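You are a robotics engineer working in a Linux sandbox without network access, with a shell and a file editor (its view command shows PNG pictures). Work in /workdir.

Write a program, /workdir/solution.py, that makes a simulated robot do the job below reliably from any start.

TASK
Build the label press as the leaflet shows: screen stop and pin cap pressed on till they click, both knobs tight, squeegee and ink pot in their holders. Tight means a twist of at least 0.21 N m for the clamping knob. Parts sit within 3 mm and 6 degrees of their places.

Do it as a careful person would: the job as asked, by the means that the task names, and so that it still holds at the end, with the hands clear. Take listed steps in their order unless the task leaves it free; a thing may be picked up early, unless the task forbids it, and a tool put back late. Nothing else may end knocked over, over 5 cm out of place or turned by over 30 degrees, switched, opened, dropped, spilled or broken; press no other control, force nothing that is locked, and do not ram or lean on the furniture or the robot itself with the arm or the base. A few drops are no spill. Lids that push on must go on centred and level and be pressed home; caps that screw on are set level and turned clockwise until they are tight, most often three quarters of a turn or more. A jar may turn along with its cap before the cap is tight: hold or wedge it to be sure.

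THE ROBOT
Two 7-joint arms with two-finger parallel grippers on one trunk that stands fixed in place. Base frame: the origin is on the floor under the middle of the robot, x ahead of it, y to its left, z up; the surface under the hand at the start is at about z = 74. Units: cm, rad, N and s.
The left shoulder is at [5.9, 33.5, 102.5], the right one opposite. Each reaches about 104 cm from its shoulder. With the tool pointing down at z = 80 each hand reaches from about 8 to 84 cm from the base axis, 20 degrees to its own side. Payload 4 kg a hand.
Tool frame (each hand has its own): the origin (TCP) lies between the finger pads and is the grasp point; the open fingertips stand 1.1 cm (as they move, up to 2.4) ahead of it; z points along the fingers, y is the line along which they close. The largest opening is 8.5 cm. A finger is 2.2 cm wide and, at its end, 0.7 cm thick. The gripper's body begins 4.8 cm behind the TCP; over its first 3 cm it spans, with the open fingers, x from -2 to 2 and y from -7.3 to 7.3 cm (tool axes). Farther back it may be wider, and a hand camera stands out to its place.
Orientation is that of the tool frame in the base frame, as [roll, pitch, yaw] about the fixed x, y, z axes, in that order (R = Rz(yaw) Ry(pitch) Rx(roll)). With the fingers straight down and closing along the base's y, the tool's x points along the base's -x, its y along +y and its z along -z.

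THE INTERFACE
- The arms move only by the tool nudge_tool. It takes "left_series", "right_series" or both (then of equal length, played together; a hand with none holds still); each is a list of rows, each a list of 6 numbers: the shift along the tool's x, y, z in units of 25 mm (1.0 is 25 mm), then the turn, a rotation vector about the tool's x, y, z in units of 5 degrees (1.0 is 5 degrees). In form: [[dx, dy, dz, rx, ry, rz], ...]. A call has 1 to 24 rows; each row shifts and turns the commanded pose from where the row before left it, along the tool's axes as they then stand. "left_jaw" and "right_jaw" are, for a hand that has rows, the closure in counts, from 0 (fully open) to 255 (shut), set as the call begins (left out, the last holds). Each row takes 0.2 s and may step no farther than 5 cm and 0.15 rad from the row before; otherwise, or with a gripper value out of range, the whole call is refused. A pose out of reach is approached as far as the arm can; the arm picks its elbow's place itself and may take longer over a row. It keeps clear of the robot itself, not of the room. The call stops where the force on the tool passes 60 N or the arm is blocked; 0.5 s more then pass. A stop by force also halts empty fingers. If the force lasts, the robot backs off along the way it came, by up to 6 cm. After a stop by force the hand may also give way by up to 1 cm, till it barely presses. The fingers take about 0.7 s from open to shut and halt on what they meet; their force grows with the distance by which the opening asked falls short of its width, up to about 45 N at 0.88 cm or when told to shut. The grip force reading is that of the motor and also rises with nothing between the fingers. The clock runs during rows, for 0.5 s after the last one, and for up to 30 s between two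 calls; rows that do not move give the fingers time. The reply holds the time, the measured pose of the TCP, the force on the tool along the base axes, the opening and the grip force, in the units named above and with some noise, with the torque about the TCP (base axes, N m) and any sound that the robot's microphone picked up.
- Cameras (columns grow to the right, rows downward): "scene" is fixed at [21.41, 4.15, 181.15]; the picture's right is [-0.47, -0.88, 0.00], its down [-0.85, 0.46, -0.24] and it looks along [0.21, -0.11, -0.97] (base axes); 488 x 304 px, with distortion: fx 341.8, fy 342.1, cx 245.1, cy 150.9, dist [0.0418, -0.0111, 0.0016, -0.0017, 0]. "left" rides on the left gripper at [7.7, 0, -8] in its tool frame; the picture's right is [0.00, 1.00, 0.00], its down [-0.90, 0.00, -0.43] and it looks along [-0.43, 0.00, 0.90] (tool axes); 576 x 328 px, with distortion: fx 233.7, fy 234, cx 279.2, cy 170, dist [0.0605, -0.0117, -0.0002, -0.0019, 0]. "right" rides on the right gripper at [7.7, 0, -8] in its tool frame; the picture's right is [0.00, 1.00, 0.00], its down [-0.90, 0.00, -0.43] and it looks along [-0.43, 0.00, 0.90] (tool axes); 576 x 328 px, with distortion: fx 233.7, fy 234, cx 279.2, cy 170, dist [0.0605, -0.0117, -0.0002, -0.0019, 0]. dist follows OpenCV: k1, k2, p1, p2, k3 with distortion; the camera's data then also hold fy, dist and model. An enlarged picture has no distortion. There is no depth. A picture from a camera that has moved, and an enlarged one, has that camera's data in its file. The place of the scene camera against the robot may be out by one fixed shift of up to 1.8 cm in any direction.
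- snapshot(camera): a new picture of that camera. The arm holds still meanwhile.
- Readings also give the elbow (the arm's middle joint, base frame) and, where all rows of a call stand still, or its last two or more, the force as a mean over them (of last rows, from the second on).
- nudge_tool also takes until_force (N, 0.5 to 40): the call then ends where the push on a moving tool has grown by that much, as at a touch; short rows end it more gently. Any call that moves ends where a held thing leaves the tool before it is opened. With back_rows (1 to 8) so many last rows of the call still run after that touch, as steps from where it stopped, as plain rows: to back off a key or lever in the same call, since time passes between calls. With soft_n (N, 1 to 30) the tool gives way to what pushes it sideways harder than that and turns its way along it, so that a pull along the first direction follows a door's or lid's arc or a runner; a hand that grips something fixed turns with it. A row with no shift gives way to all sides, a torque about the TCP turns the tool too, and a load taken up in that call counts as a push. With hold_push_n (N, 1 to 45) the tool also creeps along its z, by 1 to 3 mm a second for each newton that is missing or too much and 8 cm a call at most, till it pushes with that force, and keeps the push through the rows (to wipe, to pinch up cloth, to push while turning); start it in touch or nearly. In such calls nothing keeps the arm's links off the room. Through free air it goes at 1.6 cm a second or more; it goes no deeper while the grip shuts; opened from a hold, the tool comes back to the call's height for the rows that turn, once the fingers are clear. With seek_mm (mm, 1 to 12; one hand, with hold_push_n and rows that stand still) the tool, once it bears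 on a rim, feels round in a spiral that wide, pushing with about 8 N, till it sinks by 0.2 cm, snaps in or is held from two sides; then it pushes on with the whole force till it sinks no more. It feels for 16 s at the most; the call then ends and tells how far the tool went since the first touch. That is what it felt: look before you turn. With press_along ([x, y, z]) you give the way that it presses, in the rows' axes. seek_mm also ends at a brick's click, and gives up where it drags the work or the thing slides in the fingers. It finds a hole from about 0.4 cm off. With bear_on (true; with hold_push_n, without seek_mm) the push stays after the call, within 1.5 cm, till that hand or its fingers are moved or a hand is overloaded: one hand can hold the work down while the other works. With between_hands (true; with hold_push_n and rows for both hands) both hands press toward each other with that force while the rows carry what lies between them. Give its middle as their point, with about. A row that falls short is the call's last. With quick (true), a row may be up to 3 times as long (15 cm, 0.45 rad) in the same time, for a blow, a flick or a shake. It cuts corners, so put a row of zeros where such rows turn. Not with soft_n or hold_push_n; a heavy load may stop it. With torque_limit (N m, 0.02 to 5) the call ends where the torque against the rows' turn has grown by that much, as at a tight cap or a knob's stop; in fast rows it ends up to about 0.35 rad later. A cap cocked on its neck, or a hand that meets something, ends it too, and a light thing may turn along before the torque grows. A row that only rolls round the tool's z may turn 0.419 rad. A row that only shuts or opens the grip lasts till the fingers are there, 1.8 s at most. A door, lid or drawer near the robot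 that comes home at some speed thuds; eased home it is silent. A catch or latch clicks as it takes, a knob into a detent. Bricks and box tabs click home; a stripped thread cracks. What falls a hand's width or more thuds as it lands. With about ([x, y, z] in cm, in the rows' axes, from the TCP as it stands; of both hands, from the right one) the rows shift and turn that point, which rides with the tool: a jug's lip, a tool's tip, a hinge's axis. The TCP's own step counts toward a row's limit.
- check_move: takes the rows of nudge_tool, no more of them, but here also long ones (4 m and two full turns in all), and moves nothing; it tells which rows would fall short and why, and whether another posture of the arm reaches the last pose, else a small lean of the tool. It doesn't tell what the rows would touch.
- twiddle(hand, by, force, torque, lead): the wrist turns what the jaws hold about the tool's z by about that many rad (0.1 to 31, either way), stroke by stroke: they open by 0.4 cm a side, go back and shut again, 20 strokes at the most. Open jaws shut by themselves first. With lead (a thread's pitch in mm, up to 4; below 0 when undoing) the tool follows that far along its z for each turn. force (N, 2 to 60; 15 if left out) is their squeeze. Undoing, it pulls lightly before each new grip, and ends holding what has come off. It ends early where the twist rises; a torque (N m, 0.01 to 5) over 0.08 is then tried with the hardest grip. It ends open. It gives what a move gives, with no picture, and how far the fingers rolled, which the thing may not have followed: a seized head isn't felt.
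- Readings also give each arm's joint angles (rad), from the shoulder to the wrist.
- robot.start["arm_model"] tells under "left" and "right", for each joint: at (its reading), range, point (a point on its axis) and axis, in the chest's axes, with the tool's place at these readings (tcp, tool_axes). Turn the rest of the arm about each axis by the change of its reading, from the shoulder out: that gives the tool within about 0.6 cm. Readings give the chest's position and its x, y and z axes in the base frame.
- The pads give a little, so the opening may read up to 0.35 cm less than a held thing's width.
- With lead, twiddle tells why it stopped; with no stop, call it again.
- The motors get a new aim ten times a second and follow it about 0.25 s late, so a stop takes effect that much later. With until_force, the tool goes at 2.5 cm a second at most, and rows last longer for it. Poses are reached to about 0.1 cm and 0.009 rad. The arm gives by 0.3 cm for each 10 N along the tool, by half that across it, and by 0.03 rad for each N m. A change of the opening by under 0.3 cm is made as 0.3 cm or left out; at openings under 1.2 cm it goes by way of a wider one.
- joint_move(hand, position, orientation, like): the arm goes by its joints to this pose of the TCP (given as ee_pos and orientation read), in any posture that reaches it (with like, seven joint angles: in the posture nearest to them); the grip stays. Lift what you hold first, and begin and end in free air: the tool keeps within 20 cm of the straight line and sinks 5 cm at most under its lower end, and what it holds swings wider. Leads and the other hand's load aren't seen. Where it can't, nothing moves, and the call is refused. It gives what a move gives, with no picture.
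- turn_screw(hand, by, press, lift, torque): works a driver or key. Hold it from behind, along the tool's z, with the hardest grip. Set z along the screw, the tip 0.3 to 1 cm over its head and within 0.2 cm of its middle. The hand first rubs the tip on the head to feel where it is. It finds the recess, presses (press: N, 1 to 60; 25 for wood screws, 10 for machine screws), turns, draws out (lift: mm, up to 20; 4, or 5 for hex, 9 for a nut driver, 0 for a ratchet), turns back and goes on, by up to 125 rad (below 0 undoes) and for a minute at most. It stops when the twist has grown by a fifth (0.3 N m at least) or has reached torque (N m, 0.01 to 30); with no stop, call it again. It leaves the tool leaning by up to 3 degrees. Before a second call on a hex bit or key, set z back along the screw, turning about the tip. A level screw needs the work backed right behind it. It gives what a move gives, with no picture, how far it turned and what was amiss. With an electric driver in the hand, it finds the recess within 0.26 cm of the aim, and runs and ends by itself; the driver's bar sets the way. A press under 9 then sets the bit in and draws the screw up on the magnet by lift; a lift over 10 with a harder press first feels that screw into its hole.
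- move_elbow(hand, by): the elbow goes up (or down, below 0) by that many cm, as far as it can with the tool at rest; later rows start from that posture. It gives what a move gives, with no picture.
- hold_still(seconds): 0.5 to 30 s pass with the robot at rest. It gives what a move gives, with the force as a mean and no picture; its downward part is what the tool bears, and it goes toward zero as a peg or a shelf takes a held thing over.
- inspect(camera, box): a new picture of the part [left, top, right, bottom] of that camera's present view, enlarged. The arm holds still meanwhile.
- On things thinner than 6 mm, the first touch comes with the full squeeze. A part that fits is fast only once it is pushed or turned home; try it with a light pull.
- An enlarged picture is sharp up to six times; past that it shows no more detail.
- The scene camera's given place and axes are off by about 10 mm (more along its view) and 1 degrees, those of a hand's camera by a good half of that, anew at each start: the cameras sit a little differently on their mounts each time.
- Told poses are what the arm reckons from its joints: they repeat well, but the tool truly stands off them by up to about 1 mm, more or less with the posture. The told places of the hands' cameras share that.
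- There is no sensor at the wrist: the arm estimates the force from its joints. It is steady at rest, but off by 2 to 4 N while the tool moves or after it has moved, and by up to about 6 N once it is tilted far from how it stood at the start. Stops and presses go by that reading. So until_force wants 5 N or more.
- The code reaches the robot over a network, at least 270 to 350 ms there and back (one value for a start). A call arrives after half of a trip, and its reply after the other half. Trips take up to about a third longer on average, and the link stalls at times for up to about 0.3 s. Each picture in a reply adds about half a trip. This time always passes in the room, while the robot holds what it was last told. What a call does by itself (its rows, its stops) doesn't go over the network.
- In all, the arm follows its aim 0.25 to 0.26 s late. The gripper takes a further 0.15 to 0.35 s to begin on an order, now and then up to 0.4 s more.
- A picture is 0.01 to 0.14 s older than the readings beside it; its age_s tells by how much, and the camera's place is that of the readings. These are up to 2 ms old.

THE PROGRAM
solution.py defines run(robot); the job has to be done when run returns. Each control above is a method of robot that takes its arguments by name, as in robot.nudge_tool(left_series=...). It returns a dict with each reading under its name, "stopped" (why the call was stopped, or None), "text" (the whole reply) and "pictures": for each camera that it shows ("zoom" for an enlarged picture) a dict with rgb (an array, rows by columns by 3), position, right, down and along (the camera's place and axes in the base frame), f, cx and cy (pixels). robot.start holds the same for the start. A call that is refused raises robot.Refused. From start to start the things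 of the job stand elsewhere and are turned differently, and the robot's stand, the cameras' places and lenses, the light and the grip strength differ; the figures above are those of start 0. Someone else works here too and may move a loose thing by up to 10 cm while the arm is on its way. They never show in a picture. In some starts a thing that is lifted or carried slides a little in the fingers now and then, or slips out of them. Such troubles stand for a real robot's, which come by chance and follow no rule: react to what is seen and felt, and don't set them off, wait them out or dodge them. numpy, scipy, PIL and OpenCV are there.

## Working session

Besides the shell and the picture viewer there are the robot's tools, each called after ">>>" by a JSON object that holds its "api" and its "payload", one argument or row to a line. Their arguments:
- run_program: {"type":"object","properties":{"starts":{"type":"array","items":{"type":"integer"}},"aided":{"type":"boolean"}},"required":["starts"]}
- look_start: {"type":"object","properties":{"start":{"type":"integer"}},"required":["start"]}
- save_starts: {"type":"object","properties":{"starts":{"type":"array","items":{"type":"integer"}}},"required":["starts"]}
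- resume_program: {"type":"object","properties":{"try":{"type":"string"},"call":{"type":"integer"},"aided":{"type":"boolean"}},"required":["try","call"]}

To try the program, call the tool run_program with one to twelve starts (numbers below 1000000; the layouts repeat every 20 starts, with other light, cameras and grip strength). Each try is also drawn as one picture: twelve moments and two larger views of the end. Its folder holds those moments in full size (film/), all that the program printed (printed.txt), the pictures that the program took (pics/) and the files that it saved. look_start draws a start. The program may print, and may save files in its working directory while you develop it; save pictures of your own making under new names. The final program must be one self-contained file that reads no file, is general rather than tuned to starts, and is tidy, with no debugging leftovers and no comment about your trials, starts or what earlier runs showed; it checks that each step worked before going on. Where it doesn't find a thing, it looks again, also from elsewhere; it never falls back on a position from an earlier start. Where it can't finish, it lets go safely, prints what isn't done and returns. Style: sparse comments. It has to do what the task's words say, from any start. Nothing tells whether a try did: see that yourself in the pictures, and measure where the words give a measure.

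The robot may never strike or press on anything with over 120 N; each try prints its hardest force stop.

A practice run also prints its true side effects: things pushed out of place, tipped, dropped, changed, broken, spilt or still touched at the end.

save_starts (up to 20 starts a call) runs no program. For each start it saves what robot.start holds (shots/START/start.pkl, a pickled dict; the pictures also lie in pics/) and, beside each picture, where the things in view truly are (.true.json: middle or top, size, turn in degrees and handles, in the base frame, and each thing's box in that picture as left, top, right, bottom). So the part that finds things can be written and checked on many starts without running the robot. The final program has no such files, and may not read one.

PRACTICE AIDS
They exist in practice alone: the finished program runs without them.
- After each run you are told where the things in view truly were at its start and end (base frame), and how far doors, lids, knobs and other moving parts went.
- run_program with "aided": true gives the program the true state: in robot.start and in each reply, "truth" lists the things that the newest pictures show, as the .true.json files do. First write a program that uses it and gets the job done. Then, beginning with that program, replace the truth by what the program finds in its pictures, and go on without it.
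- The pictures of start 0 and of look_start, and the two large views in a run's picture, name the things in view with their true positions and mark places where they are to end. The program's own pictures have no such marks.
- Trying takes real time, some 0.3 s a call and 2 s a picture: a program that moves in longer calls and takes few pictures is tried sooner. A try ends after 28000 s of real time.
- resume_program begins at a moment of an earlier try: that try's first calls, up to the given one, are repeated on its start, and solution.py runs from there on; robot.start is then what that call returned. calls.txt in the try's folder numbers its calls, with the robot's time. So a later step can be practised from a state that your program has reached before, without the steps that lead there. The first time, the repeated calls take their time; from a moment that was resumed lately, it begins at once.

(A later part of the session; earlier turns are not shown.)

```bash
cd /workdir; wc -l src/*.py; ls runs | tail -20; cat tr.sh; cat seg.sh; cat res.sh; cat build.sh
```

```text
   200 src/a_geom.py
   199 src/b_models.py
   251 src/c_fit.py
   345 src/c_hunt.py
   371 src/d_hand.py
   140 src/e_plan.py
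   318 src/f_scene.py
   141 src/g_move.py
   492 src/h_job.py
  2457 total
020_start100
020_start101
020_start102
020_start103
020_start104
020_start105
020_start106
020_start107
020_start108
020_start109
020_start110
020_start111
021_start112
021_start113
021_start114
021_start115
021_start116
021_start117
021_start118
021_start119
#!/bin/bash
# tr.sh run [grep -v pattern]
cat /workdir/runs/$1*/trace.txt | grep -v "insp \|snap \(left\|right\)\|check \(left\|right\)" | cut -c1-${2:-260}
#!/bin/bash
# seg.sh run 'from-regex' 'to-regex' [width]
./tr.sh $1 ${4:-200} | awk -v a="$2" -v b="$3" '$0~a&&!d{f=1} f&&$0~b&&$0!~a{f=0;d=1} f' | grep -v "joint\|move_"
#!/bin/bash
# res.sh [extra files]: resumes from whichever saved state fits robot.start
cd /workdir; echo "RESUME=True" > /tmp/resume.py; ./build.sh dev /tmp/resume.py "$@"
#!/bin/bash
# build.sh dev [extra files] | final
cd /workdir
if [ "$1" = final ]; then cat src/*.py | grep -v '#dev$' > solution.py
else shift; cat src/*.py "$@" dev/rec.py > solution.py; fi
python3 -m py_compile solution.py && wc -l solution.py
```

```bash
cd /workdir; cat src/a_geom.py src/b_models.py
```

```text
"""Builds the label press with two arms and their hand cameras. Units: cm, rad, N."""
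import copy
import functools
import itertools
import math

import cv2
import numpy as np
from scipy import ndimage
from scipy.spatial import ConvexHull, cKDTree
from scipy.spatial.transform import Rotation

X, Y, Z = np.eye(3)
DOWN = np.diag([-1.0, 1.0, -1.0])
TABLE = 74.0
rad = math.radians


# ---------------------------------------------------------------- geometry

def rot(v):
    return cv2.Rodrigues(np.array(v, float))[0]


def rotvec(R):
    return Rotation.from_matrix(R).as_rotvec()


def unit(v):
    v = np.asarray(v, float)
    return v / np.maximum(np.linalg.norm(v, axis=-1, keepdims=True), 1e-12)


def norm(v):
    return float(np.linalg.norm(v))


def wrap(a):
    return (a + math.pi) % (2 * math.pi) - math.pi


def frame(p=(0, 0, 0), R=None):
    T = np.eye(4)
    T[:3, 3] = p
    if R is not None:
        T[:3, :3] = R
    return T


def spin(v):
    return frame(R=rot(v))


def inv(T):
    return frame(-T[:3, :3].T @ T[:3, 3], T[:3, :3].T)


def apply(T, P):
    return np.asarray(P, float) @ T[:3, :3].T + T[:3, 3]


def shifted(T, d):
    return frame(T[:3, 3] + d, T[:3, :3])


def nudged(T, d):
    """T shifted by d[:3] and turned by d[3:] about its own origin, in the outer axes."""
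    return frame(T[:3, 3] + d[:3], rot(d[3:]) @ T[:3, :3])


def gap(A, B):
    """The six numbers that nudge A onto B."""
    return np.r_[B[:3, 3] - A[:3, 3], rotvec(B[:3, :3] @ A[:3, :3].T)]


def heading(T):
    return math.atan2(T[1, 0], T[0, 0])


def upright(up):
    """A turn that brings this direction to the vertical."""
    axis = np.cross(up, Z)
    return rot((unit(axis) if norm(axis) > 1e-6 else X) * math.atan2(norm(axis), up[2]))


def circle(r, n=32, at=(0, 0), phase=0.0):
    a = phase + np.arange(n) * 2 * math.pi / n
    return np.c_[np.cos(a), np.sin(a)] * r + at


def oblong(w, d, r=0.0, at=(0, 0)):
    pts = []
    for k, (sx, sy) in enumerate(((1, 1), (-1, 1), (-1, -1), (1, -1))):
        for a in np.linspace(0, math.pi / 2, 6 if r else 1) + k * math.pi / 2:
            pts.append((sx * (w / 2 - r) + r * math.cos(a), sy * (d / 2 - r) + r * math.sin(a)))
    return np.array(pts) + at


def hull_planes(P):
    eq = ConvexHull(P).equations
    return eq[np.unique(eq.round(4), axis=0, return_index=True)[1]]


def beyond(edges, P):
    """How far the points lie outside a convex outline on the level."""
    return (P[..., :2] @ edges[:, :2].T + edges[:, 2]).max(-1)


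class Shape:
    """Convex solids, and points along the edges that a camera can see on them."""

    def __init__(self, pitch=0.25):
        self.pitch, self.solids, self.rows = pitch, [], []

    def edge(self, a, b, n1, n2, sharp, weight):
        n = max(1, round(norm(b - a) / self.pitch))
        w = weight * min(1.0, norm(b - a) / self.pitch + 0.2)
        for s in (np.arange(n) + 0.5) / n:
            self.rows.append(np.r_[a + s * (b - a), unit(b - a), n1, n2, sharp, w])

    def prism(self, outline, z0, z1, T=np.eye(4), top=1.0, foot=1.0, side=1.0, solid=True, paint=None, taper=None):
        """The weights say how far each kind of edge is trusted; taper is the outline at the top."""
        upper = outline if taper is None else taper
        lo = apply(T, np.c_[outline, np.full(len(outline), z0)])
        hi = apply(T, np.c_[upper, np.full(len(outline), z1)])
        up = T[:3, 2]
        normals = unit(np.cross(np.roll(lo, -1, 0) - lo, hi - lo))
        for i, n in enumerate(normals):
            j = (i + 1) % len(lo)
            if top:
                self.edge(hi[i], hi[j], n, up, top > 0, abs(top))
            if foot:
                self.edge(lo[i], lo[j], n, -up, foot > 0, abs(foot))
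            if side:
                self.edge(lo[i], hi[i], n, normals[i - 1], side > 0 and n @ normals[i - 1] < 0.85, abs(side))
        if solid:
            P = np.r_[lo, hi]
            self.solids.append((hull_planes(P), P, paint))
        return self

    def rim(self, outline, z, T=np.eye(4), face=1, weight=1.0):
        P = apply(T, np.c_[outline, np.full(len(outline), z)])
        for a, b in zip(P, np.roll(P, -1, 0)):
            self.edge(a, b, face * T[:3, 2], face * T[:3, 2], True, weight)
        return self

    def add(self, other, T):
        for row in other.rows:
            self.rows.append(np.r_[apply(T, row[:3]), (row[3:12].reshape(3, 3) @ T[:3, :3].T).ravel(), row[12:]])
        self.solids += [(hull_planes(apply(T, P)), apply(T, P), paint) for _, P, paint in other.solids]
        return self

    def done(self):
        rows = np.array(self.rows).reshape(-1, 14)
        self.P, self.tangent, self.n1, self.n2 = (rows[:, k:k + 3] for k in (0, 3, 6, 9))
        self.sharp, self.weight = rows[:, 12] > 0, rows[:, 13]
        paints = {paint for _, _, paint in self.solids if paint}
        self.paints = sorted(paints | {"metal"} if "steel" in paints else paints)
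        self.corners = np.vstack([s[1] for s in self.solids])
        self.low, self.high = self.corners.min(0), self.corners.max(0)
        self.mid = (self.low + self.high) / 2
        self.radius = float(np.linalg.norm(self.corners - self.mid, axis=1).max())
        return self

    def distance(self, P, limit):
        """How near the points P come to the shape, up to limit; below 0 if they are in it."""
        P = P[((P > self.low - limit) & (P < self.high + limit)).all(1)]
        for planes, corners, _ in self.solids if len(P) else ():
            Q = P[((P > corners.min(0) - max(limit, 0)) & (P < corners.max(0) + max(limit, 0))).all(1)]
            if len(Q):
                limit = min(limit, (Q @ planes[:, :3].T + planes[:, 3]).max(1).min())
        return limit

    def facing(self, eye):
        d = unit(eye - self.P)
        a, b = (d * self.n1).sum(1), (d * self.n2).sum(1)
        return np.flatnonzero(np.where(self.sharp, np.maximum(a, b) > 0.08, (a > 0) != (b > 0)))

    def outward(self, k, eye, ways):
        """For edge points on the outline, 1 where the way leads out of the shape and -1 where into it; else 0."""
        d = eye - self.P[k]
        outline = ((d * self.n1[k]).sum(1) > 0) != ((d * self.n2[k]).sum(1) > 0)
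        return np.sign((ways * (self.n1[k] + self.n2[k])).sum(1)) * outline

    def hides(self, P, eye, margin=-0.04):
        """Which of the points P this shape hides from the eye."""
        hidden = np.zeros(len(P), bool)
        ray = eye - P
        length2 = (ray * ray).sum(1)
        for planes, corners, _ in self.solids:
            mid = corners.mean(0)
            t = np.clip(((mid - P) * ray).sum(1) / length2, 0, 1)
            reach = np.linalg.norm(corners - mid, axis=1).max() + max(margin, 0)
            near = np.flatnonzero(~hidden & (np.linalg.norm(P + t[:, None] * ray - mid, axis=1) < reach))
            if len(near):
                a = P[near] @ planes[:, :3].T + planes[:, 3] - margin
                b = ray[near] @ planes[:, :3].T
                t = -a / np.where(np.abs(b) < 1e-9, 1e-9, b)
                hidden[near] = np.where(b < 0, t, 0).max(1, initial=0) < np.where(b < 0, 1, t).min(1, initial=1)
        return hidden


# ---------------------------------------------------------------- the parts
# Each part's frame has the axes that the base has once the part is fitted: x to the right, y to the back.

ALONG_X = frame(R=np.c_[Y, Z, X])
PLATE = 0.8
HINGE_Y, HINGE_Z = 10.5, 6.6


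def base_shape():
    s = Shape(0.3).prism(oblong(22.96, 26.56, 1.2), 0, 0.75, foot=0, side=0, paint="teal")
    sockets = [(oblong(3.82, 3.82, 0.45, (0, -3.2)), oblong(3.08, 3.08, 0, (0, -3.2)), 2.55),
               (oblong(2.46, 6.68, 0.35, (-9.3, -5)), oblong(1.88, 6.12, 0, (-9.3, -5)), 3.75),
               (circle(1.01, 24, (0, -10.7)), circle(0.62, 24, (0, -10.7)), 2.36),
               (circle(2.28, 32, (8.9, -5)), circle(1.99, 32, (8.9, -5)), 1.94)]
    sockets += [(oblong(2.25, 3.84, 0.35, (x, HINGE_Y)), oblong(1.68, 3.28, 0, (x, HINGE_Y)), 2.55) for x in (-5.35, 5.35)]
    for outer, inner, z in sockets:
        s.prism(outer, 0.75, z - 0.12, foot=0.3, top=0, side=0.5, paint="teal")
        s.rim(outer, z - 0.04, weight=0.5).rim(inner, z - 0.12)
    s.prism(oblong(5.96, 7.38, 0, (0, 8.59)), 0.75, 5.26, foot=0.3, paint="teal")
    s.prism(oblong(5.96, 0.38, 0, (0, 12.09)), 5.26, 6.62, foot=0.3, paint="teal")
    return s.prism(oblong(5.96, 0.28, 0, (0, 5.04)), 5.26, 5.6, foot=0, top=0.5, paint="teal").done()


def stop_shape():
    s = Shape(0.12).prism(circle(0.6, 24), 0.06, 1.6, top=0, foot=-1, side=0.6, paint="steel")
    s.prism(circle(0.95, 24), 1.6, 4.72, side=0.5, paint="steel")
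    return s.prism(circle(0.95, 24), 4.72, 5.27, foot=0, top=-1.5, side=4, paint="black").done()


def post_shape():
    s = Shape(0.15).prism(oblong(2.99, 2.99), 0.03, 3.97, top=0, foot=0.5, side=0.6, paint="steel")
    return s.rim(oblong(2.86, 2.86), 3.99).rim(oblong(2.86, 2.86), 0.01, face=-1).done()


def platen_shape():
    s = Shape(0.2).prism(oblong(5.6, 10.0, 0.8), 1.03, 1.98, paint="white")
    return s.prism(oblong(3.8, 3.8, 0.4), 0, 1.03, top=0, foot=0.5, side=0.5, paint="white").done()


def block_shape():
    arch = circle(1.6, 32, (0, 5.8))[:17]
    s = Shape(0.15).prism(np.r_[[[-1.6, 0], [1.6, 0]], arch], -0.8, 0.8, ALONG_X, paint="orange")
    for face in (1, -1):
        s.rim(circle(0.46, 20, (0, 5.8)), face * 0.8, ALONG_X, face)
    return s.done()


def head_shape():
    s = Shape(0.2).prism(oblong(8.94, 5.18, 0, (0, -2.59)), 0, 0.8, foot=0.3, paint="metal")
    s.prism(circle(1.3, 32, (0, 1.3)), -4.47, 4.47, ALONG_X, paint="metal")
    for side in (1, -1):
        s.rim(circle(0.4, 24, (0, 1.3)), side * 4.47, ALONG_X, side)
        s.prism(circle(0.26, 12, (3 * side, -3.5)), 0.8, 3.33, foot=0, top=-2, side=3, paint="metal")
    return s.done()


def pin_shape():
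    s = Shape(0.15).prism(circle(0.39, 24), 0, 13.3, ALONG_X, foot=0, top=0, paint="metal")
    s.prism(circle(0.39, 24), 13.3, 13.68, ALONG_X, foot=0, top=-1, side=0.5, paint="metal", taper=circle(0.3, 24))
    return s.prism(circle(1.14, 24), -1.9, 0, ALONG_X, side=2, paint="red").done()


def cap_shape():
    s = Shape(0.12).prism(circle(1.15, 6), 0.04, 2.16, ALONG_X, paint="red")
    s.rim(circle(0.42, 6), 0.12, ALONG_X, -1)
    return s.rim(circle(1.16, 6), 1.25, ALONG_X, weight=0.0).done()


def screen_shape():
    s = Shape(0.3).prism(oblong(11.96, 16.54, 1.62, (0, -1.7)), 0, 1.4, foot=0.3, solid=False)
    s.rim(oblong(8.8, 13.4, 0, (0, -1.7)), 1.4)
    for w, d, at in ((1.56, 13.4, (5.2, -1.7)), (1.56, 13.4, (-5.2, -1.7)), (10.8, 1.56, (0, 5.8)), (10.8, 1.56, (0, -9.2))):
        s.prism(oblong(w, d, 0, at), 0, 1.38, top=0, foot=0, side=0, paint="metal")
    s.prism(oblong(8.8, 13.4, 0, (0, -1.7)), 0.02, 0.08, top=0, foot=0, side=0, paint="pink")
    s.prism(oblong(9, 3.43, 0, (0, 8.285)), 0, 0.4, foot=0, side=0, paint="metal")
    for x in (3, -3):
        s.rim(circle(0.375, 20, (x, 8.6)), 0.4, weight=2)
    return s.done()


def bar_shape():
    s = Shape(0.15).prism(oblong(9, 2.2), 0, 1.1, foot=0.7, paint="blue")
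    for x in (3, -3):
        s.rim(circle(0.37, 20, (x, 0)), 1.1).rim(circle(0.37, 20, (x, 0)), 0, face=-1)
    return s.done()


def knob_shape():
    lobes = circle(1, 40) * (1.39 + 0.108 * np.cos(np.arange(40) * math.pi / 4))[:, None]
    s = Shape(0.15).prism(lobes, 1.07, 2.15, top=-1, paint="black")
    s.prism(lobes, 2.15, 2.3, taper=0.87 * lobes, foot=0, top=0.5, side=0, paint="black")
    s.prism(0.6 * lobes, 0.72, 1.07, taper=lobes, foot=0, top=0, side=0, paint="black")
    return s.prism(circle(0.68, 20), 0, 0.72, top=0, paint="brass").done()


def pot_shape():
    s = Shape(0.2).prism(circle(1.9), 0, 2.67, top=0, foot=0.5, paint="steel")
    return s.prism(circle(1.99), 2.67, 3.96, foot=0.2, paint="steel").done()


def squeegee_shape():
    s = Shape(0.15).prism(oblong(5.98, 4.6, 0.3, (0, 4.1)), -0.75, 0.75, ALONG_X, top=-0.5, foot=-0.5, side=-0.5, paint="wood")
    s.prism(oblong(5.4, 4.0, 0, (0, 4.1)), -0.9, 0.9, ALONG_X, top=0, foot=0, side=0, paint="wood")
    return s.prism(oblong(0.6, 6.0), 0, 1.8, paint="green").done()


def stand_shape():
    s = Shape(0.15).prism(oblong(3.2, 5.6, 0.8), 0, 0.4, foot=0.3, paint="white")
    s.prism(circle(1.04, 24), 0.4, 1.9, top=0, foot=0.3, paint="white")
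    return s.rim(circle(1.04, 24), 2.02).rim(circle(0.64, 24), 1.9).done()


def cradle_shape():
    s = Shape(0.2).prism(oblong(11.0, 3.4, 0.8), 0, 0.4, foot=0.3, paint="white")
    for x in (-3.6, 3.6):
        s.prism(oblong(0.8, 1.6, 0, (x, 0)), 0.4, 2.7, top=0, foot=0, side=0.3, paint="white")
    return s.done()


def leaflet_shape():
    board = frame(R=rot(-X * rad(28)))
    s = Shape(0.8).prism(oblong(42, 0.3, 0, (0, 0.15)), 0, 29.7, board)
    return s.prism(np.array([[0, 0], [19.3, 0], [11, 20]]), -21.4, 21.4, ALONG_X, top=0, foot=0, side=0).done()


def turns(axis, n):
    return [spin(axis * 2 * math.pi * k / n) for k in range(n)]


class Kind:
    """A sort of thing: its shape, the side that is up as it comes, the turns that leave it alike, where to grip it."""

    def __init__(self, name, shape, up=Z, alike=(np.eye(4),), pinches=(), count=1):
        self.name, self.shape, self.alike, self.pinches, self.count = name, shape, np.array(alike), pinches, count
        self.rests = [self.rest(up)]

    def rest(self, up):
        """The pose when it lies on the level z = 0 with its middle over the origin."""
        R = upright(np.array(up, float))
        return frame([*-(R @ self.shape.mid)[:2], -(self.shape.corners @ R[2]).min()], R)

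    def period(self, rest):
        up = rest[2, :3]
        return 2 * math.pi / sum(norm(S[:3, :3] @ up - up) < 0.02 for S in self.alike)

    def all_rests(self):
        """Every way that it can lie, the usual one first."""
        hulls = [ConvexHull(P) for _, P, _ in self.shape.solids]
        centre = np.average([h.points.mean(0) for h in hulls], 0, [h.volume for h in hulls])
        planes, ups = hull_planes(self.shape.corners), [self.rests[0][2, :3]]
        depth = -(planes[:, :3] @ centre + planes[:, 3])
        for k in depth.argsort():
            n = planes[k, :3]
            stable = (planes[:, :3] @ (centre + n * depth[k]) + planes[:, 3]).max() < 1e-3
            if stable and (self.alike[:, :3, :3] @ -n @ np.array(ups).T).max() < math.cos(rad(20)):
                ups.append(-n)
        return [self.rest(up) for up in ups]


# A pinch: its middle, the line along which the fingers close, its width, the most and least that the tips pass the middle.
BASE = Kind("base", base_shape())
STOP = Kind("screen stop", stop_shape(), X, turns(Z, 24), [((0, 0, 4.0), X, 1.9, 0.75, 0.0)])
POST = Kind("platen post", post_shape(), Z, turns(Z, 4), [((0, 0, 3.0), X, 3.0, 0.85, 0.1)])
PLATEN = Kind("platen", platen_shape(), Z, turns(Z, 2), [((0, 0, 1.5), X, 5.6, 0.85, 0.1)])
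BLOCK = Kind("hinge block", block_shape(), Z, turns(Z, 2),
             [((0, 0, 5.6), X, 1.6, 0.7, 0.2), ((0, 0, 4.8), Y, 3.2, 0.75, -0.25)], 2)
HEAD = Kind("press head", head_shape(), Z, pinches=[((0, -3.5, 2.4), X, 6.5, 1.2, 0.7)])
PIN = Kind("hinge pin", pin_shape(), unit([-0.056, 0, 1]), turns(X, 24), [((-1.35, 0, 0), Y, 2.2, 1.0, 0.25)])
CAP = Kind("pin cap", cap_shape(), Z, turns(X, 6), [((1.45, 0, 0), Y, 2.3, 0.8, 0.05), ((1.45, 0, 0), Z, 2.0, 0.8, 0.05)])
SCREEN = Kind("screen", screen_shape(), Z,
              pinches=[((0, 5.8, 0.9), Y, 1.6, 0.3, 0.3)] + [((x, -0.5, 0.9), X, 1.6, 0.6, 0.6) for x in (-5.2, 5.2)])
BAR = Kind("clamp bar", bar_shape(), Z, turns(Z, 2), [((0, 0, 0.55), Y, 2.2, 0.3, 0.05), ((0, 0, 0.55), Z, 1.1, 0.8, 0.05)])
KNOB = Kind("knob", knob_shape(), Z, turns(Z, 5), [((0, 0, 1.65), X, 3.0, 0.5, 0.0)], 2)
POT = Kind("ink pot", pot_shape(), Z, turns(Z, 24), [((0, 0, 3.0), X, 4.0, 1.2, 0.45)])
SQUEEGEE = Kind("squeegee", squeegee_shape(), X, turns(Z, 2), [((0, 0, 5.0), Y, 6.0, 0.7, -0.3)])
STAND = Kind("stand", stand_shape(), Z, turns(Z, 2))
CRADLE = Kind("cradle", cradle_shape(), Z, turns(Z, 2))
LEAFLET = Kind("leaflet", leaflet_shape())
END_FOR_END = frame([2.2, 0, 0], rot(Z * math.pi))
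PIN_IN_CRADLE = frame([-5.15, 0, 2.4])
FULL_CRADLE = Kind("pin in its cradle", Shape().add(CRADLE.shape, np.eye(4)).add(PIN.shape, PIN_IN_CRADLE).done())
PARTS = STOP, POST, PLATEN, BLOCK, HEAD, PIN, CAP, SCREEN, BAR, KNOB, POT, SQUEEGEE


class Thing:
    def __init__(self, kind, T):
        self.kind, self.name, self.shape, self.T = kind, kind.name, kind.shape, T
        self.fitted, self.cradled, self.doubtful, self.quality = False, False, False, 0.0

    @property
    def mid(self):
        return apply(self.T, self.shape.mid)

    @property
    def corners(self):
        return apply(self.T, self.shape.corners)
```

```bash
cd /workdir; cat src/d_hand.py src/e_plan.py
```

```text
# ---------------------------------------------------------------- the arms

OPEN = 8.5
ALOFT = TABLE + 27


class Trouble(Exception):
    """A step went wrong in a way that a fresh look and a new try may mend."""


class Dropped(Trouble):
    pass


class Moved(Trouble):
    pass


class Shifted(Trouble):
    pass


class Lost(Trouble):
    pass


def fingertip(width):
    """How far the fingertips stand ahead of the TCP at this opening."""
    return math.sqrt(5.7 ** 2 - (width / 2 - 0.55) ** 2) - 3.25


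def finger_outlines(width):
    y, z = width / 2, fingertip(width)
    pad = np.array([[y, z - 4], [y + 1.3, z - 4], [y + 1.3, z - 0.9], [y + 0.7, z], [y, z]])
    links = np.array([[0.6, -9], [7, -9], [max(7, y + 3.1), -6.5], [y + 3.1, z - 4.1], [y + 1.3, z - 3.6], [y, z - 3.8], [0.6, -7]])
    return (pad, 1.1), (links, 1.85)


@functools.lru_cache(None)
def finger_shape(width):
    s = Shape()
    for (outline, half), side in itertools.product(finger_outlines(width), (1, -1)):
        s.prism(outline * (side, 1), -half, half, ALONG_X, top=0, foot=0, side=0)
    return s.done()


def box_points(low, high, pitch):
    grid = np.meshgrid(*[np.linspace(a, b, math.ceil((b - a) / pitch) + 1) for a, b in zip(low, high)])
    P = np.stack(grid, -1).reshape(-1, 3)
    return P[(np.isclose(P, low) | np.isclose(P, high)).any(1)]


@functools.lru_cache(None)
def hand_points(width):
    """Points on the skin of the fingers, and of the rest of the hand up to the wrist."""
    groups = []
    for (outline, half), pitch in zip(finger_outlines(width), (0.55, 1.2)):
        ring = np.vstack([np.linspace(a, b, math.ceil(norm(b - a) / pitch), endpoint=False)
                          for a, b in zip(outline, np.roll(outline, -1, 0))])
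        groups.append(np.array([(x, side * y, z) for x in np.linspace(-half, half, 4) for y, z in ring for side in (1, -1)]))
    body = [groups[1], box_points((-1.8, -2.4, -6), (1.8, 2.4, -4.8), 1.2), box_points((-5.8, -2.5, -11.6), (-3, 2.5, -8), 1.8),
            box_points((6.4, -2.3, -11.5), (10, 2.3, -7.8), 1.8), box_points((4, -4.6, -17), (7.8, 4.6, -14), 3)]
    body += [np.c_[circle(3.9 if z > -13 else 4.9, 12), np.full(12, z)] for z in np.arange(-10, -37, -3.0)]
    return groups[0], np.vstack(body)


class Arm:
    """The arm's reach, from the joint model taken as a shoulder, an elbow and a wrist."""

    SWIVELS = np.radians([0, -15, 15, -30, 30])

    def __init__(self, model, chest):
        self.limits = np.array(model["range"])
        points, axes, T = [], [], np.eye(4)
        for point, axis, at in zip(np.array(model["point"]), unit(model["axis"]), model["at"]):
            points.append(apply(T, point))
            axes.append(T[:3, :3] @ axis)
            T = T @ frame(point) @ spin(-at * axis) @ frame(-point)
        self.signs = np.sign(np.array(axes)[::2, 2])
        self.home = T[:3, :3] @ np.array(model["tool_axes"]).T
        self.shoulder = np.array(model["point"][1]) + chest
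        self.upper, self.fore = points[3][2] - points[1][2], points[5][2] - points[3][2]
        self.tool = apply(T, model["tcp"])[2] - points[5][2]

    def postures(self, poses):
        """Joint angles for each pose and each swivel of the elbow, and the shoulder's distance from the wrist."""
        d = poses[:, :3, 3] - poses[:, :3, 2] * self.tool - self.shoulder
        stretch = np.linalg.norm(d, axis=1)
        D = np.clip(stretch, 12, self.upper + self.fore - 0.01)[:, None, None]
        d = unit(d)[:, None]
        up = unit(Z - d * d[..., 2:])
        out = np.cos(self.SWIVELS)[:, None] * up + np.sin(self.SWIVELS)[:, None] * np.cross(d, up)
        a = (self.upper ** 2 - self.fore ** 2 + D * D) / (2 * D)
        elbow = a * d + np.sqrt(self.upper ** 2 - a * a) * out
        z1, z2 = unit(elbow), unit(D * d - elbow)
        y = unit(np.cross(z1, z2))
        upper = np.stack([np.cross(y, z1), y, z1], -1)
        wrist = np.stack([np.cross(y, z2), y, z2], -2) @ (poses[:, None, :3, :3] @ self.home.T)

        def ball(M):
            return np.arctan2(M[..., 1, 2], M[..., 0, 2]), np.arccos(np.clip(M[..., 2, 2], -1, 1)), np.arctan2(M[..., 2, 1], -M[..., 2, 0])

        q = np.stack([*ball(upper), np.arccos(np.clip((z1 * z2).sum(-1), -1, 1)), *ball(wrist)], -1)
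        q[..., ::2] *= self.signs
        return q, stretch

    def elbow_top(self, T):
        return self.shoulder[2] + self.upper * math.cos(self.postures(T[None])[0][0, 0, 1])

    def ease(self, poses):
        """A cost for each pose that grows near the joints' ends and is infinite out of reach, and its posture."""
        q, stretch = self.postures(np.array(poses).reshape(-1, 4, 4))
        room = np.minimum(q - self.limits[:, 0], self.limits[:, 1] - q)
        cost = (np.clip(0.35 - room, 0, None) ** 2).sum(-1) * 12 + np.abs(self.SWIVELS) * 0.5
        cost += np.clip(0.3 - q[..., 5], 0, None) * 2 + np.clip(np.abs(q[..., 4]) - 1.6, 0, None)
        cost[room.min(-1) < 0.07] = np.inf
        k = cost.argmin(1)
        i = np.arange(len(k))
        far = stretch - (self.upper + self.fore - 5)
        return cost[i, k] + np.where(far > 4, np.inf, np.clip(far, 0, None) * 0.15), q[i, k]


def swing(A, B, lap=0, step=4.8, turn=0.145):
    """Poses from A to B in steps that a row may take; lap 1 rolls the long way round."""
    axis = np.cross(A[:3, 2], B[:3, 2])
    tilt = unit(axis) * math.atan2(norm(axis), A[:3, 2] @ B[:3, 2])
    roll = rotvec((rot(tilt) @ A[:3, :3]).T @ B[:3, :3])[2]
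    roll -= lap * math.copysign(2 * math.pi, roll)
    shift = B[:3, 3] - A[:3, 3]
    n = max(1, math.ceil(max(norm(shift) / step, math.hypot(norm(tilt), roll) / turn)))
    return [frame(A[:3, 3] + s * shift, rot(s * tilt) @ A[:3, :3] @ rot(s * roll * Z)) for s in np.arange(1, n + 1) / n]


def rows_through(poses):
    steps = [inv(A) @ B for A, B in zip(poses, poses[1:])]
    return [[float(x) for x in np.r_[S[:3, 3] / 2.5, rotvec(S[:3, :3]) / rad(5)].round(5)] for S in steps]


class Hand:
    def __init__(self, job, name):
        self.job, self.robot, self.name = job, job.robot, name
        start = self.robot.start
        self.arm = Arm(start["arm_model"][name], np.array(start["chest position"]))
        self.side = 1 if name == "left" else -1
        self.fix, self.offset, self.bias, self.mounts = np.eye(4), np.eye(4), np.zeros(3), []
        self.held, self.grip, self.width, self.tint = None, None, 0.0, None
        self.parked, self.mean, self.usual = False, self.told, np.zeros(3)
        self.lens = start["pictures"][name]
        self.first = self.take_in(self.lens)

    def reading(self, what):
        return np.array(self.job.state[f"{self.name}_{what}"], float)

    @property
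    def opening(self):
        return float(self.reading("opening"))

    @property
    def told(self):
        return frame(self.reading("ee_pos"), Rotation.from_euler("xyz", self.reading("orientation")).as_matrix())

    @property
    def T(self):
        """The tool's pose, in the terms of the camera's last picture; offset is what the base's look has added."""
        return self.offset @ shifted(self.told, self.bias)

    @property
    def load(self):
        """The held thing's corners."""
        return apply(self.T @ self.grip, self.held.shape.corners)

    @property
    def camera(self):
        return self.T @ self.mount @ self.fix

    def take_in(self, pic):
        view = View(pic, self.fix, self.tint)
        if len(self.mounts) < 12:
            self.mounts.append(inv(self.told) @ view.told)
            mounts = np.array(self.mounts)
            self.mount = frame(mounts[:, :3, 3].mean(0), Rotation.from_matrix(mounts[:, :3, :3]).mean().as_matrix())
        view.mount, view.fingers = self.mount, [finger_shape(round(self.opening, 1))]
        self.bias = view.tool[:3, 3] - self.told[:3, 3]
        view.told = self.offset @ view.told
        return view

    def picture(self, points=None, margin=1.0):
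        """The whole view, or an enlargement round these points."""
        lens = self.lens
        h, w = lens["rgb"].shape[:2]
        if points is not None:
            C = apply(inv(self.camera), np.reshape(points, (-1, 3)))
            C = C[C[:, 2] > 2]
        if points is None or not len(C):
            return self.take_in(self.job.call("snapshot", camera=self.name)["pictures"][self.name])
        xy = C[:, :2] / C[:, 2:]
        r2 = np.minimum((xy * xy).sum(1, keepdims=True), 2.5)
        k1, k2 = lens.get("dist", (0, 0))[:2]
        uv = xy * (1 + k1 * r2 + k2 * r2 * r2) * lens["f"] + (lens["cx"], lens["cy"])
        pad = margin * lens["f"] / C[:, 2].mean()
        low, high = np.clip(uv.min(0) - pad, 0, (w, h)), np.clip(uv.max(0) + pad, 0, (w, h))
        size = np.array([w, h]) * np.clip(((high - low) / (w, h)).max(), 1 / 6, 1)
        low = np.clip((low + high - size) / 2, 0, (w, h) - size)
        box = [int(v) for v in (*low, *(low + size))]
        return self.take_in(self.job.call("inspect", camera=self.name, box=box)["pictures"]["zoom"])

    def play(self, rows, jaw=None, **options):
        if jaw is not None:
            options[f"{self.name}_jaw"] = int(np.clip(round(255 * (1 - jaw / OPEN)), 0, 255))
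        for k in range(0, len(rows), 24):
            reply = self.job.call("nudge_tool", **{f"{self.name}_series": rows[k:k + 24]}, **options)
            self.reckon(rows[k:k + 24])
            if reply["stopped"]:
                break
        return reply

    def reckon(self, rows):
        """Each move ends with an error of its own; mean is the pose about which they scatter."""
        for row in np.array(rows):
            self.mean = self.mean @ frame(row[:3] * 2.5, rot(row[3:] * rad(5)))
        miss = gap(self.mean, self.told)
        self.mean = nudged(self.mean, miss * (0.35 if norm(miss[:3]) < 0.17 and norm(miss[3:]) < 0.012 else 1))

    def rows_to(self, T, step):
        A = self.offset @ shifted(self.mean, self.bias)
        return rows_through([A, *swing(A, T, step=step)])

    def line(self, T, step=4.8, jaw=None, rest=0, **options):
        return self.play(self.rows_to(T, step) + [[0.0] * 6] * rest, jaw, **options)

    def set_jaw(self, width):
        return self.play([[0.0] * 6], width)

    def push(self, T, force, step=0.25):
        """Moves on to T, slowly, till the push has grown by force."""
        reply = self.line(T, max(step, norm(gap(self.T, T)[:3]) / 22), until_force=force)
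        self.check()
        return reply

    def bear(self, way, force, rows=3, **options):
        """Presses along the way with this force."""
        reply = self.play([[0.0] * 6] * rows, hold_push_n=force, press_along=(way @ self.T[:3, :3]).tolist(), **options)
        self.check()
        return reply

    def at(self, T, within=0.6):
        d = gap(self.T, T)
        return norm(d[:3]) < within and norm(d[3:]) < within * 0.05

    def can_follow(self, poses):
        keep = np.unique(np.linspace(0, len(poses) - 1, min(24, len(poses))).round().astype(int))
        rows = rows_through([self.T] + [poses[k] for k in keep])
        return "fall short" not in self.robot.check_move(**{f"{self.name}_series": rows})["text"]

    def can_reach(self, T):
        """Whether the robot has any posture for this pose."""
        text = self.robot.check_move(**{f"{self.name}_series": rows_through([self.T, *swing(self.T, T, step=25, turn=0.5)])})["text"]
        return "fall short" not in text or "another posture" in text

    def roll_room(self, poses):
        """How near the last joint would come to its end along the poses."""
        q = self.arm.postures(np.array([self.T, *poses]))[0][:, 0]
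        wrist = np.unwrap(q[:, 6] + np.cos(np.minimum(q[:, 5], math.pi / 2)) * np.unwrap(q[:, 4]))
        now = self.reading("joint angles")
        end = now[6] + math.cos(min(abs(now[5]), math.pi / 2)) * now[4] + wrist[-1] - wrist[0]
        return self.arm.limits[6, 1] - abs(end)

    def skin(self, T, width, every=2):
        P = np.vstack(hand_points(round(width, 1)))[::every]
        if self.held:
            P = np.r_[P, apply(self.grip, self.held.shape.corners)]
        return apply(T, P)

    def hull(self):
        """A tree of points on the whole arm as it stands."""
        joints = self.arm.shoulder, self.reading("elbow"), self.T[:3, 3] - self.T[:3, 2] * self.arm.tool
        ball = unit(box_points((-1, -1, -1), (1, 1, 1), 0.7)) * 5.2
        links = [P + ball for A, B in zip(joints, joints[1:]) for P in np.linspace(A, B, 14)]
        return cKDTree(np.vstack([self.skin(self.T, self.opening, 1), *links]))

    def routes(self, T, width):
        """Ways to T over everything on the table and round the other arm, simplest first."""
        A, job = self.T, self.job
        other = job.other(self).hull()

        def apart(P):
            return other.query(self.skin(P, width), distance_upper_bound=6)[0].min()

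        least = min(4.5, apart(A) - 0.7, apart(T) - 0.7)
        lift = max(TABLE + 9.0 - self.skin(P, width)[:, 2].min() + P[2, 3] for P in (A, *swing(A, T, step=20, turn=0.4)))
        middle = (A[:3, 3] + T[:3, 3]) / 2 - self.arm.shoulder
        detours = [None] + [self.arm.shoulder[:2] + unit(middle[:2]) * r for r in (45, 35)]
        asides = (0,) if job.other(self).parked else (0, 12, 22)
        for extra, aside, via, lap in itertools.product((0, 3, 7, 14), asides, detours, (0, 1)):
            B, C = (shifted(P, Z * max(0, lift + extra - P[2, 3])) for P in (A, T))
            near = [norm(P[:3, 3] - job.other(self).T[:3, 3]) < 45 for P in (A, T)]
            E, F = (shifted(P, Y * self.side * aside * k) for P, k in zip((B, C), near))
            bend = np.zeros(3) if via is None else np.r_[via - (E[:2, 3] + F[:2, 3]) / 2, 0]
            length = norm(F[:3, 3] - E[:3, 3]) + 1e-3
            cruise = swing(E, F, lap, step=4.8 * length / (length + 3.2 * norm(bend)))
            cruise = [shifted(P, bend * math.sin(math.pi * (k + 1) / len(cruise))) for k, P in enumerate(cruise)]
            if len(cruise) > 70 or self.roll_room(cruise) < -0.35:
                continue
            up, out, back, down = (swing(P, Q) if norm(gap(P, Q)) > 0.05 else [] for P, Q in ((A, B), (B, E), (F, C), (C, T)))
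            route = up + out + cruise + back + down
            if (all(job.clearance(self.skin(P, width), 1.2, [self.held]) >= 1.2 for P in (out + cruise + back)[:-1])
                    and all(apart(P) >= least for P in route)):
                yield route

    def travel(self, T, jaw=None, then=(), alone=True):
        """Carries the tool to T, in a posture from which the poses in then can be reached."""
        onward = [P for A, B in zip([T, *then], then) for P in swing(A, B)]
        if alone:
            self.job.make_way(self)
        self.parked, self.offset = False, frame(self.usual)
        # High up the shoulder is near its dead point, and straight moves wind the arm up.
        high = not self.held and self.T[2, 3] > ALOFT - 1
        if high or not self.glide(T, jaw, onward) or (self.wound > 1.8 and not self.held):
            self.reposture(T)
            if not self.glide(T, jaw, onward):
                raise Trouble(f"the {self.name} arm can't get there")
        if alone and 0.7 < self.wound < 1.5:
            self.check(self.job.call("move_elbow", hand=self.name, by=0.7 * (self.arm.elbow_top(self.T) - self.reading("elbow")[2])))
        if not self.at(T) or (onward and not self.can_follow(onward)):
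            raise Trouble(f"the {self.name} arm can't get there")

    @property
    def wound(self):
        return abs(self.reading("joint angles")[2])

    def glide(self, T, jaw, onward):
        for route in itertools.islice(self.routes(T, max(self.opening, jaw or 0)), 4):
            if self.can_follow(route + onward):
                self.check(self.play(rows_through([self.T, *route]), jaw))
                if not self.at(T):
                    self.check(self.line(T))
                return True
        return False

    def reposture(self, T):
        """Goes by the joints, elbow up, to somewhere over T."""
        inward = np.r_[self.arm.shoulder[:2] - T[:2, 3], 0]
        aloft = [shifted(T, Z * max(0, ALOFT - T[2, 3]) * k + inward * pull) for k, pull in ((1, 0), (1, 0.12), (0.6, 0), (1, 0.25), (1, -0.3))]
        choices = [(P, q) for P, cost, q in zip(aloft, *self.arm.ease(aloft))
                   if cost < np.inf and self.job.clearance(self.skin(P, OPEN), 4, [self.held]) >= 4][:2]
        out = self.T[:3, 3] - self.arm.shoulder
        hub = frame([*(self.arm.shoulder[:2] + unit(out[:2]) * 36), ALOFT + 6], self.T[:3, :3])
        for start in (shifted(self.T, Z * max(0, ALOFT - self.T[2, 3])), hub):
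            if choices and not self.at(start, 1.5):
                self.check(self.line(start))
            for P, q in choices:
                try:
                    self.check(self.job.call("joint_move", hand=self.name, position=P[:3, 3].tolist(), like=q.tolist(),
                                             orientation=Rotation.from_matrix(P[:3, :3]).as_euler("xyz").tolist()))
                except self.robot.Refused:
                    continue
                return self.reckon([])

    def check(self, reply=None):
        if self.held and self.opening < self.width - 0.45:
            raise Dropped(f"the {self.held.name} slipped out of the fingers")
        if reply and reply["stopped"]:
            raise Trouble(f"the {self.name} arm was stopped: {reply['stopped']}")
        return reply

    def looking(self, point, distance, azimuth, tilt, roll=0.0):
        """The tool's pose for a view of the point, tilted from straight down toward the azimuth."""
        R = rot(Z * azimuth) @ rot(-Y * tilt) @ np.c_[-Y, -X, -Z] @ rot(Z * roll)
        return frame(point - R[:, 2] * distance, R) @ inv(self.mount)


# ---------------------------------------------------------------- choosing a hand and a grasp

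HOVER = 7.0


@functools.lru_cache(None)
def grasps_of(kind):
    """Poses of the tool in the part's frame, with their widths and costs."""
    found = []
    for middle, axis, width, most, least in kind.pinches:
        skin = np.vstack(hand_points(round(width + 0.5, 1)))
        for angle, side, bite in itertools.product(range(0, 360, 15), (1, -1), np.arange(most, least - 0.01, -0.25)):
            z, y = rot(axis * rad(angle)) @ np.roll(axis, 1), side * axis
            G = frame(middle + z * (bite - fingertip(width)), np.c_[np.cross(y, z), y, z])
            if kind.shape.distance(apply(G, skin), 0.05) >= 0.05:
                found.append((G, width, 0.7 * (most - bite) + 0.3 * abs(math.sin(2 * rad(angle)))))
    return tuple(np.array(column) for column in zip(*found))


@functools.lru_cache(None)
def hand_corners(width):
    return tuple(P[ConvexHull(P).vertices] for P in hand_points(width))


class Plan:
    """The hand takes the thing with the tool at grasp in its frame, and brings it to the target."""

    def __init__(self, hand, key, grasp, width, target, final):
        self.hand, self.key, self.grasp, self.width, self.target, self.final = hand, key, grasp, width, target, final


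class Planner:
    def __init__(self, job, thing):
        self.job, self.thing, self.kind = job, thing, thing.kind
        self.G, self.widths, self.costs = grasps_of(thing.kind)

    def candidates(self, T):
        """The pairs of a like turn and a grasp that come from above and keep off the table, and the tool's poses."""
        tools = T @ self.kind.alike[:, None] @ self.G
        fine = (abs(tools[..., 2, 1]) < 0.3) & (tools[..., 2, 2] < -0.3)
        for width in set(self.widths):
            i, j = np.nonzero(fine & (self.widths == width))
            for P, margin in zip(hand_corners(round(width, 1)), (0.1, 0.5)):
                fine[i, j] &= (tools[i, j, 2, :3] @ P.T).min(1, initial=99) + tools[i, j, 2, 3] > self.job.level + margin
        i, j = np.nonzero(fine)
        return i, j, tools[i, j]

    def strain(self, hand, tools):
        tilt = np.arccos(np.clip(-tools[:, 2, 2], -1, 1))
        return hand.arm.ease(tools)[0] + 0.6 * tilt ** 2 + 4 * abs(tools[:, 2, 1])

    def room(self, tool, width, least):
        fingers, body = hand_points(round(min(width, OPEN), 1))
        return min(self.job.clearance(apply(tool, fingers), least + 0.1, [self.thing]),
                   self.job.clearance(apply(tool, body), least + 0.45, [self.thing]) - 0.35) >= least

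    def options(self, hand, way, spare, least):
        """For each grasp its cost along the way, and the like turn of the part that makes it so."""
        i, j, tools = self.candidates(way[-1])
        moves = [T @ inv(way[-1]) for T in way]
        strain = np.max([self.strain(hand, move @ tools) for move in moves], 0)
        cost, turn = np.full(len(self.G), np.inf), np.zeros(len(self.G), int)
        for k in strain.argsort()[:np.isfinite(strain).sum()]:
            if cost[j[k]] == np.inf and all(self.room(move @ tools[k], self.widths[j[k]] + extra, least)
                                            for move, extra in [(moves[-1], 0), *((move, spare) for move in moves[::-1])]):
                cost[j[k]], turn[j[k]] = strain[k], i[k]
        return cost, turn

    def on_table(self, hand, T):
        return self.options(hand, [shifted(T, Z * h) for h in (HOVER, HOVER / 2, 0)], 0.9, 0.1)

    def rough(self, hand, T):
        """The costs of on_table, were nothing in the way."""
        _, j, tools = self.candidates(T)
        cost = np.full(len(self.G), np.inf)
        np.minimum.at(cost, j, self.strain(hand, tools))
        return cost

    def halts(self):
        """Poses on the table in which the thing might be set down and gripped anew."""
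        kind, now = self.kind, self.thing.T[2, :3]
        usual = (kind.alike[:, :3, :3] @ kind.rests[0][2, :3] @ now).max() > 0.95
        for spot in self.job.free_spots(self.thing):
            for rest in kind.all_rests[:1 if usual else None]:
                for yaw in np.arange(0, kind.period(rest) - 0.01, rad(20)):
                    yield frame([*spot, self.job.level], rot(Z * yaw)) @ rest

    def refuges(self, hand):
        """The halts at which the hand can set the thing down as it holds it now, easiest first."""
        found = []
        for T in self.halts():
            T = max(T @ self.kind.alike, key=lambda P: P[2, :3] @ hand.grip[2, :3] * -1 - abs(P[2, :3] @ hand.grip[1, :3]))
            for P in (T, frame(T[:3, 3]) @ spin(Z * math.pi) @ frame(R=T[:3, :3])):
                tool = P @ inv(hand.grip)
                found.append((self.strain(hand, tool[None])[0] + norm(gap(hand.T, tool) * (0.02, 0.02, 0, 0.3, 0.3, 0.3)), P, tool))
        found.sort(key=lambda f: f[0])
        return [P for cost, P, tool in found[:40] if cost < np.inf and self.room(tool, hand.width + 1, 0.0)]

    def plan(self, way, finishers):
        """The next move toward the end of the way: straight there, or to a halt on the table."""
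        hands, bans = self.job.hands, self.job.bans
        own = np.array([[cost + bans.get((self.kind, hand, j), 0) for j, cost in enumerate(self.costs)] for hand in hands])
        pick, pick_turn = map(np.array, zip(*[self.on_table(hand, self.thing.T) for hand in hands]))
        place, place_turn = map(np.array, zip(*[self.options(hand, way, 0.7, 0.02) for hand in hands]))
        place[[hand not in finishers for hand in hands]] += 20
        if self.kind is KNOB:
            place[:, self.G[:, 2, 2] > -0.999] = np.inf  # it is turned in the grasp that sets it on
        pick, target, final = pick + own, way[-1], True
        note("plan", self.kind.name, np.isfinite(pick).sum(1), np.isfinite(place).sum(1), (pick + place).min(1).round(2))  #dev
        if (pick + place).min() > 5:
            halt = self.relay(pick, place, own)
            if halt and halt[0] + 2.5 < (pick + place).min():
                (_, target, place, place_turn), final = halt, False
        h, j = np.unravel_index((pick + place).argmin(), pick.shape)
        if pick[h, j] + place[h, j] == np.inf:
            raise Trouble(f"no grasp suits the {self.kind.name}")
        self.thing.T = self.thing.T @ self.kind.alike[pick_turn[h, j]]
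        return Plan(hands[h], (self.kind, hands[h], j), self.G[j], self.widths[j], target @ self.kind.alike[place_turn[h, j]], final)

    def relay(self, pick, place, own):
        halts, hands = list(self.halts()), self.job.hands
        if not halts:
            return None
        M, checked = np.array([[self.rough(hand, T) for hand in hands] for T in halts]), {}
        for _ in range(25):
            onward = place
            for _ in range(3):
                rest = (M + own + onward).min((1, 2))
                onward = np.minimum(place, (M + rest[:, None, None] + 2.5).min(0))
            total = (pick + M).min((1, 2)) + rest
            k = total.argmin()
            if total[k] == np.inf:
                break
            if k in checked:
                note("relay", total[k].round(2), halts[k][:3, 3].round(1), halts[k][2, :3].round(2))  #dev
                return total[k], halts[k], M[k], checked[k]
            M[k], checked[k] = map(np.array, zip(*[self.on_table(hand, halts[k]) for hand in hands]))
        return None
```

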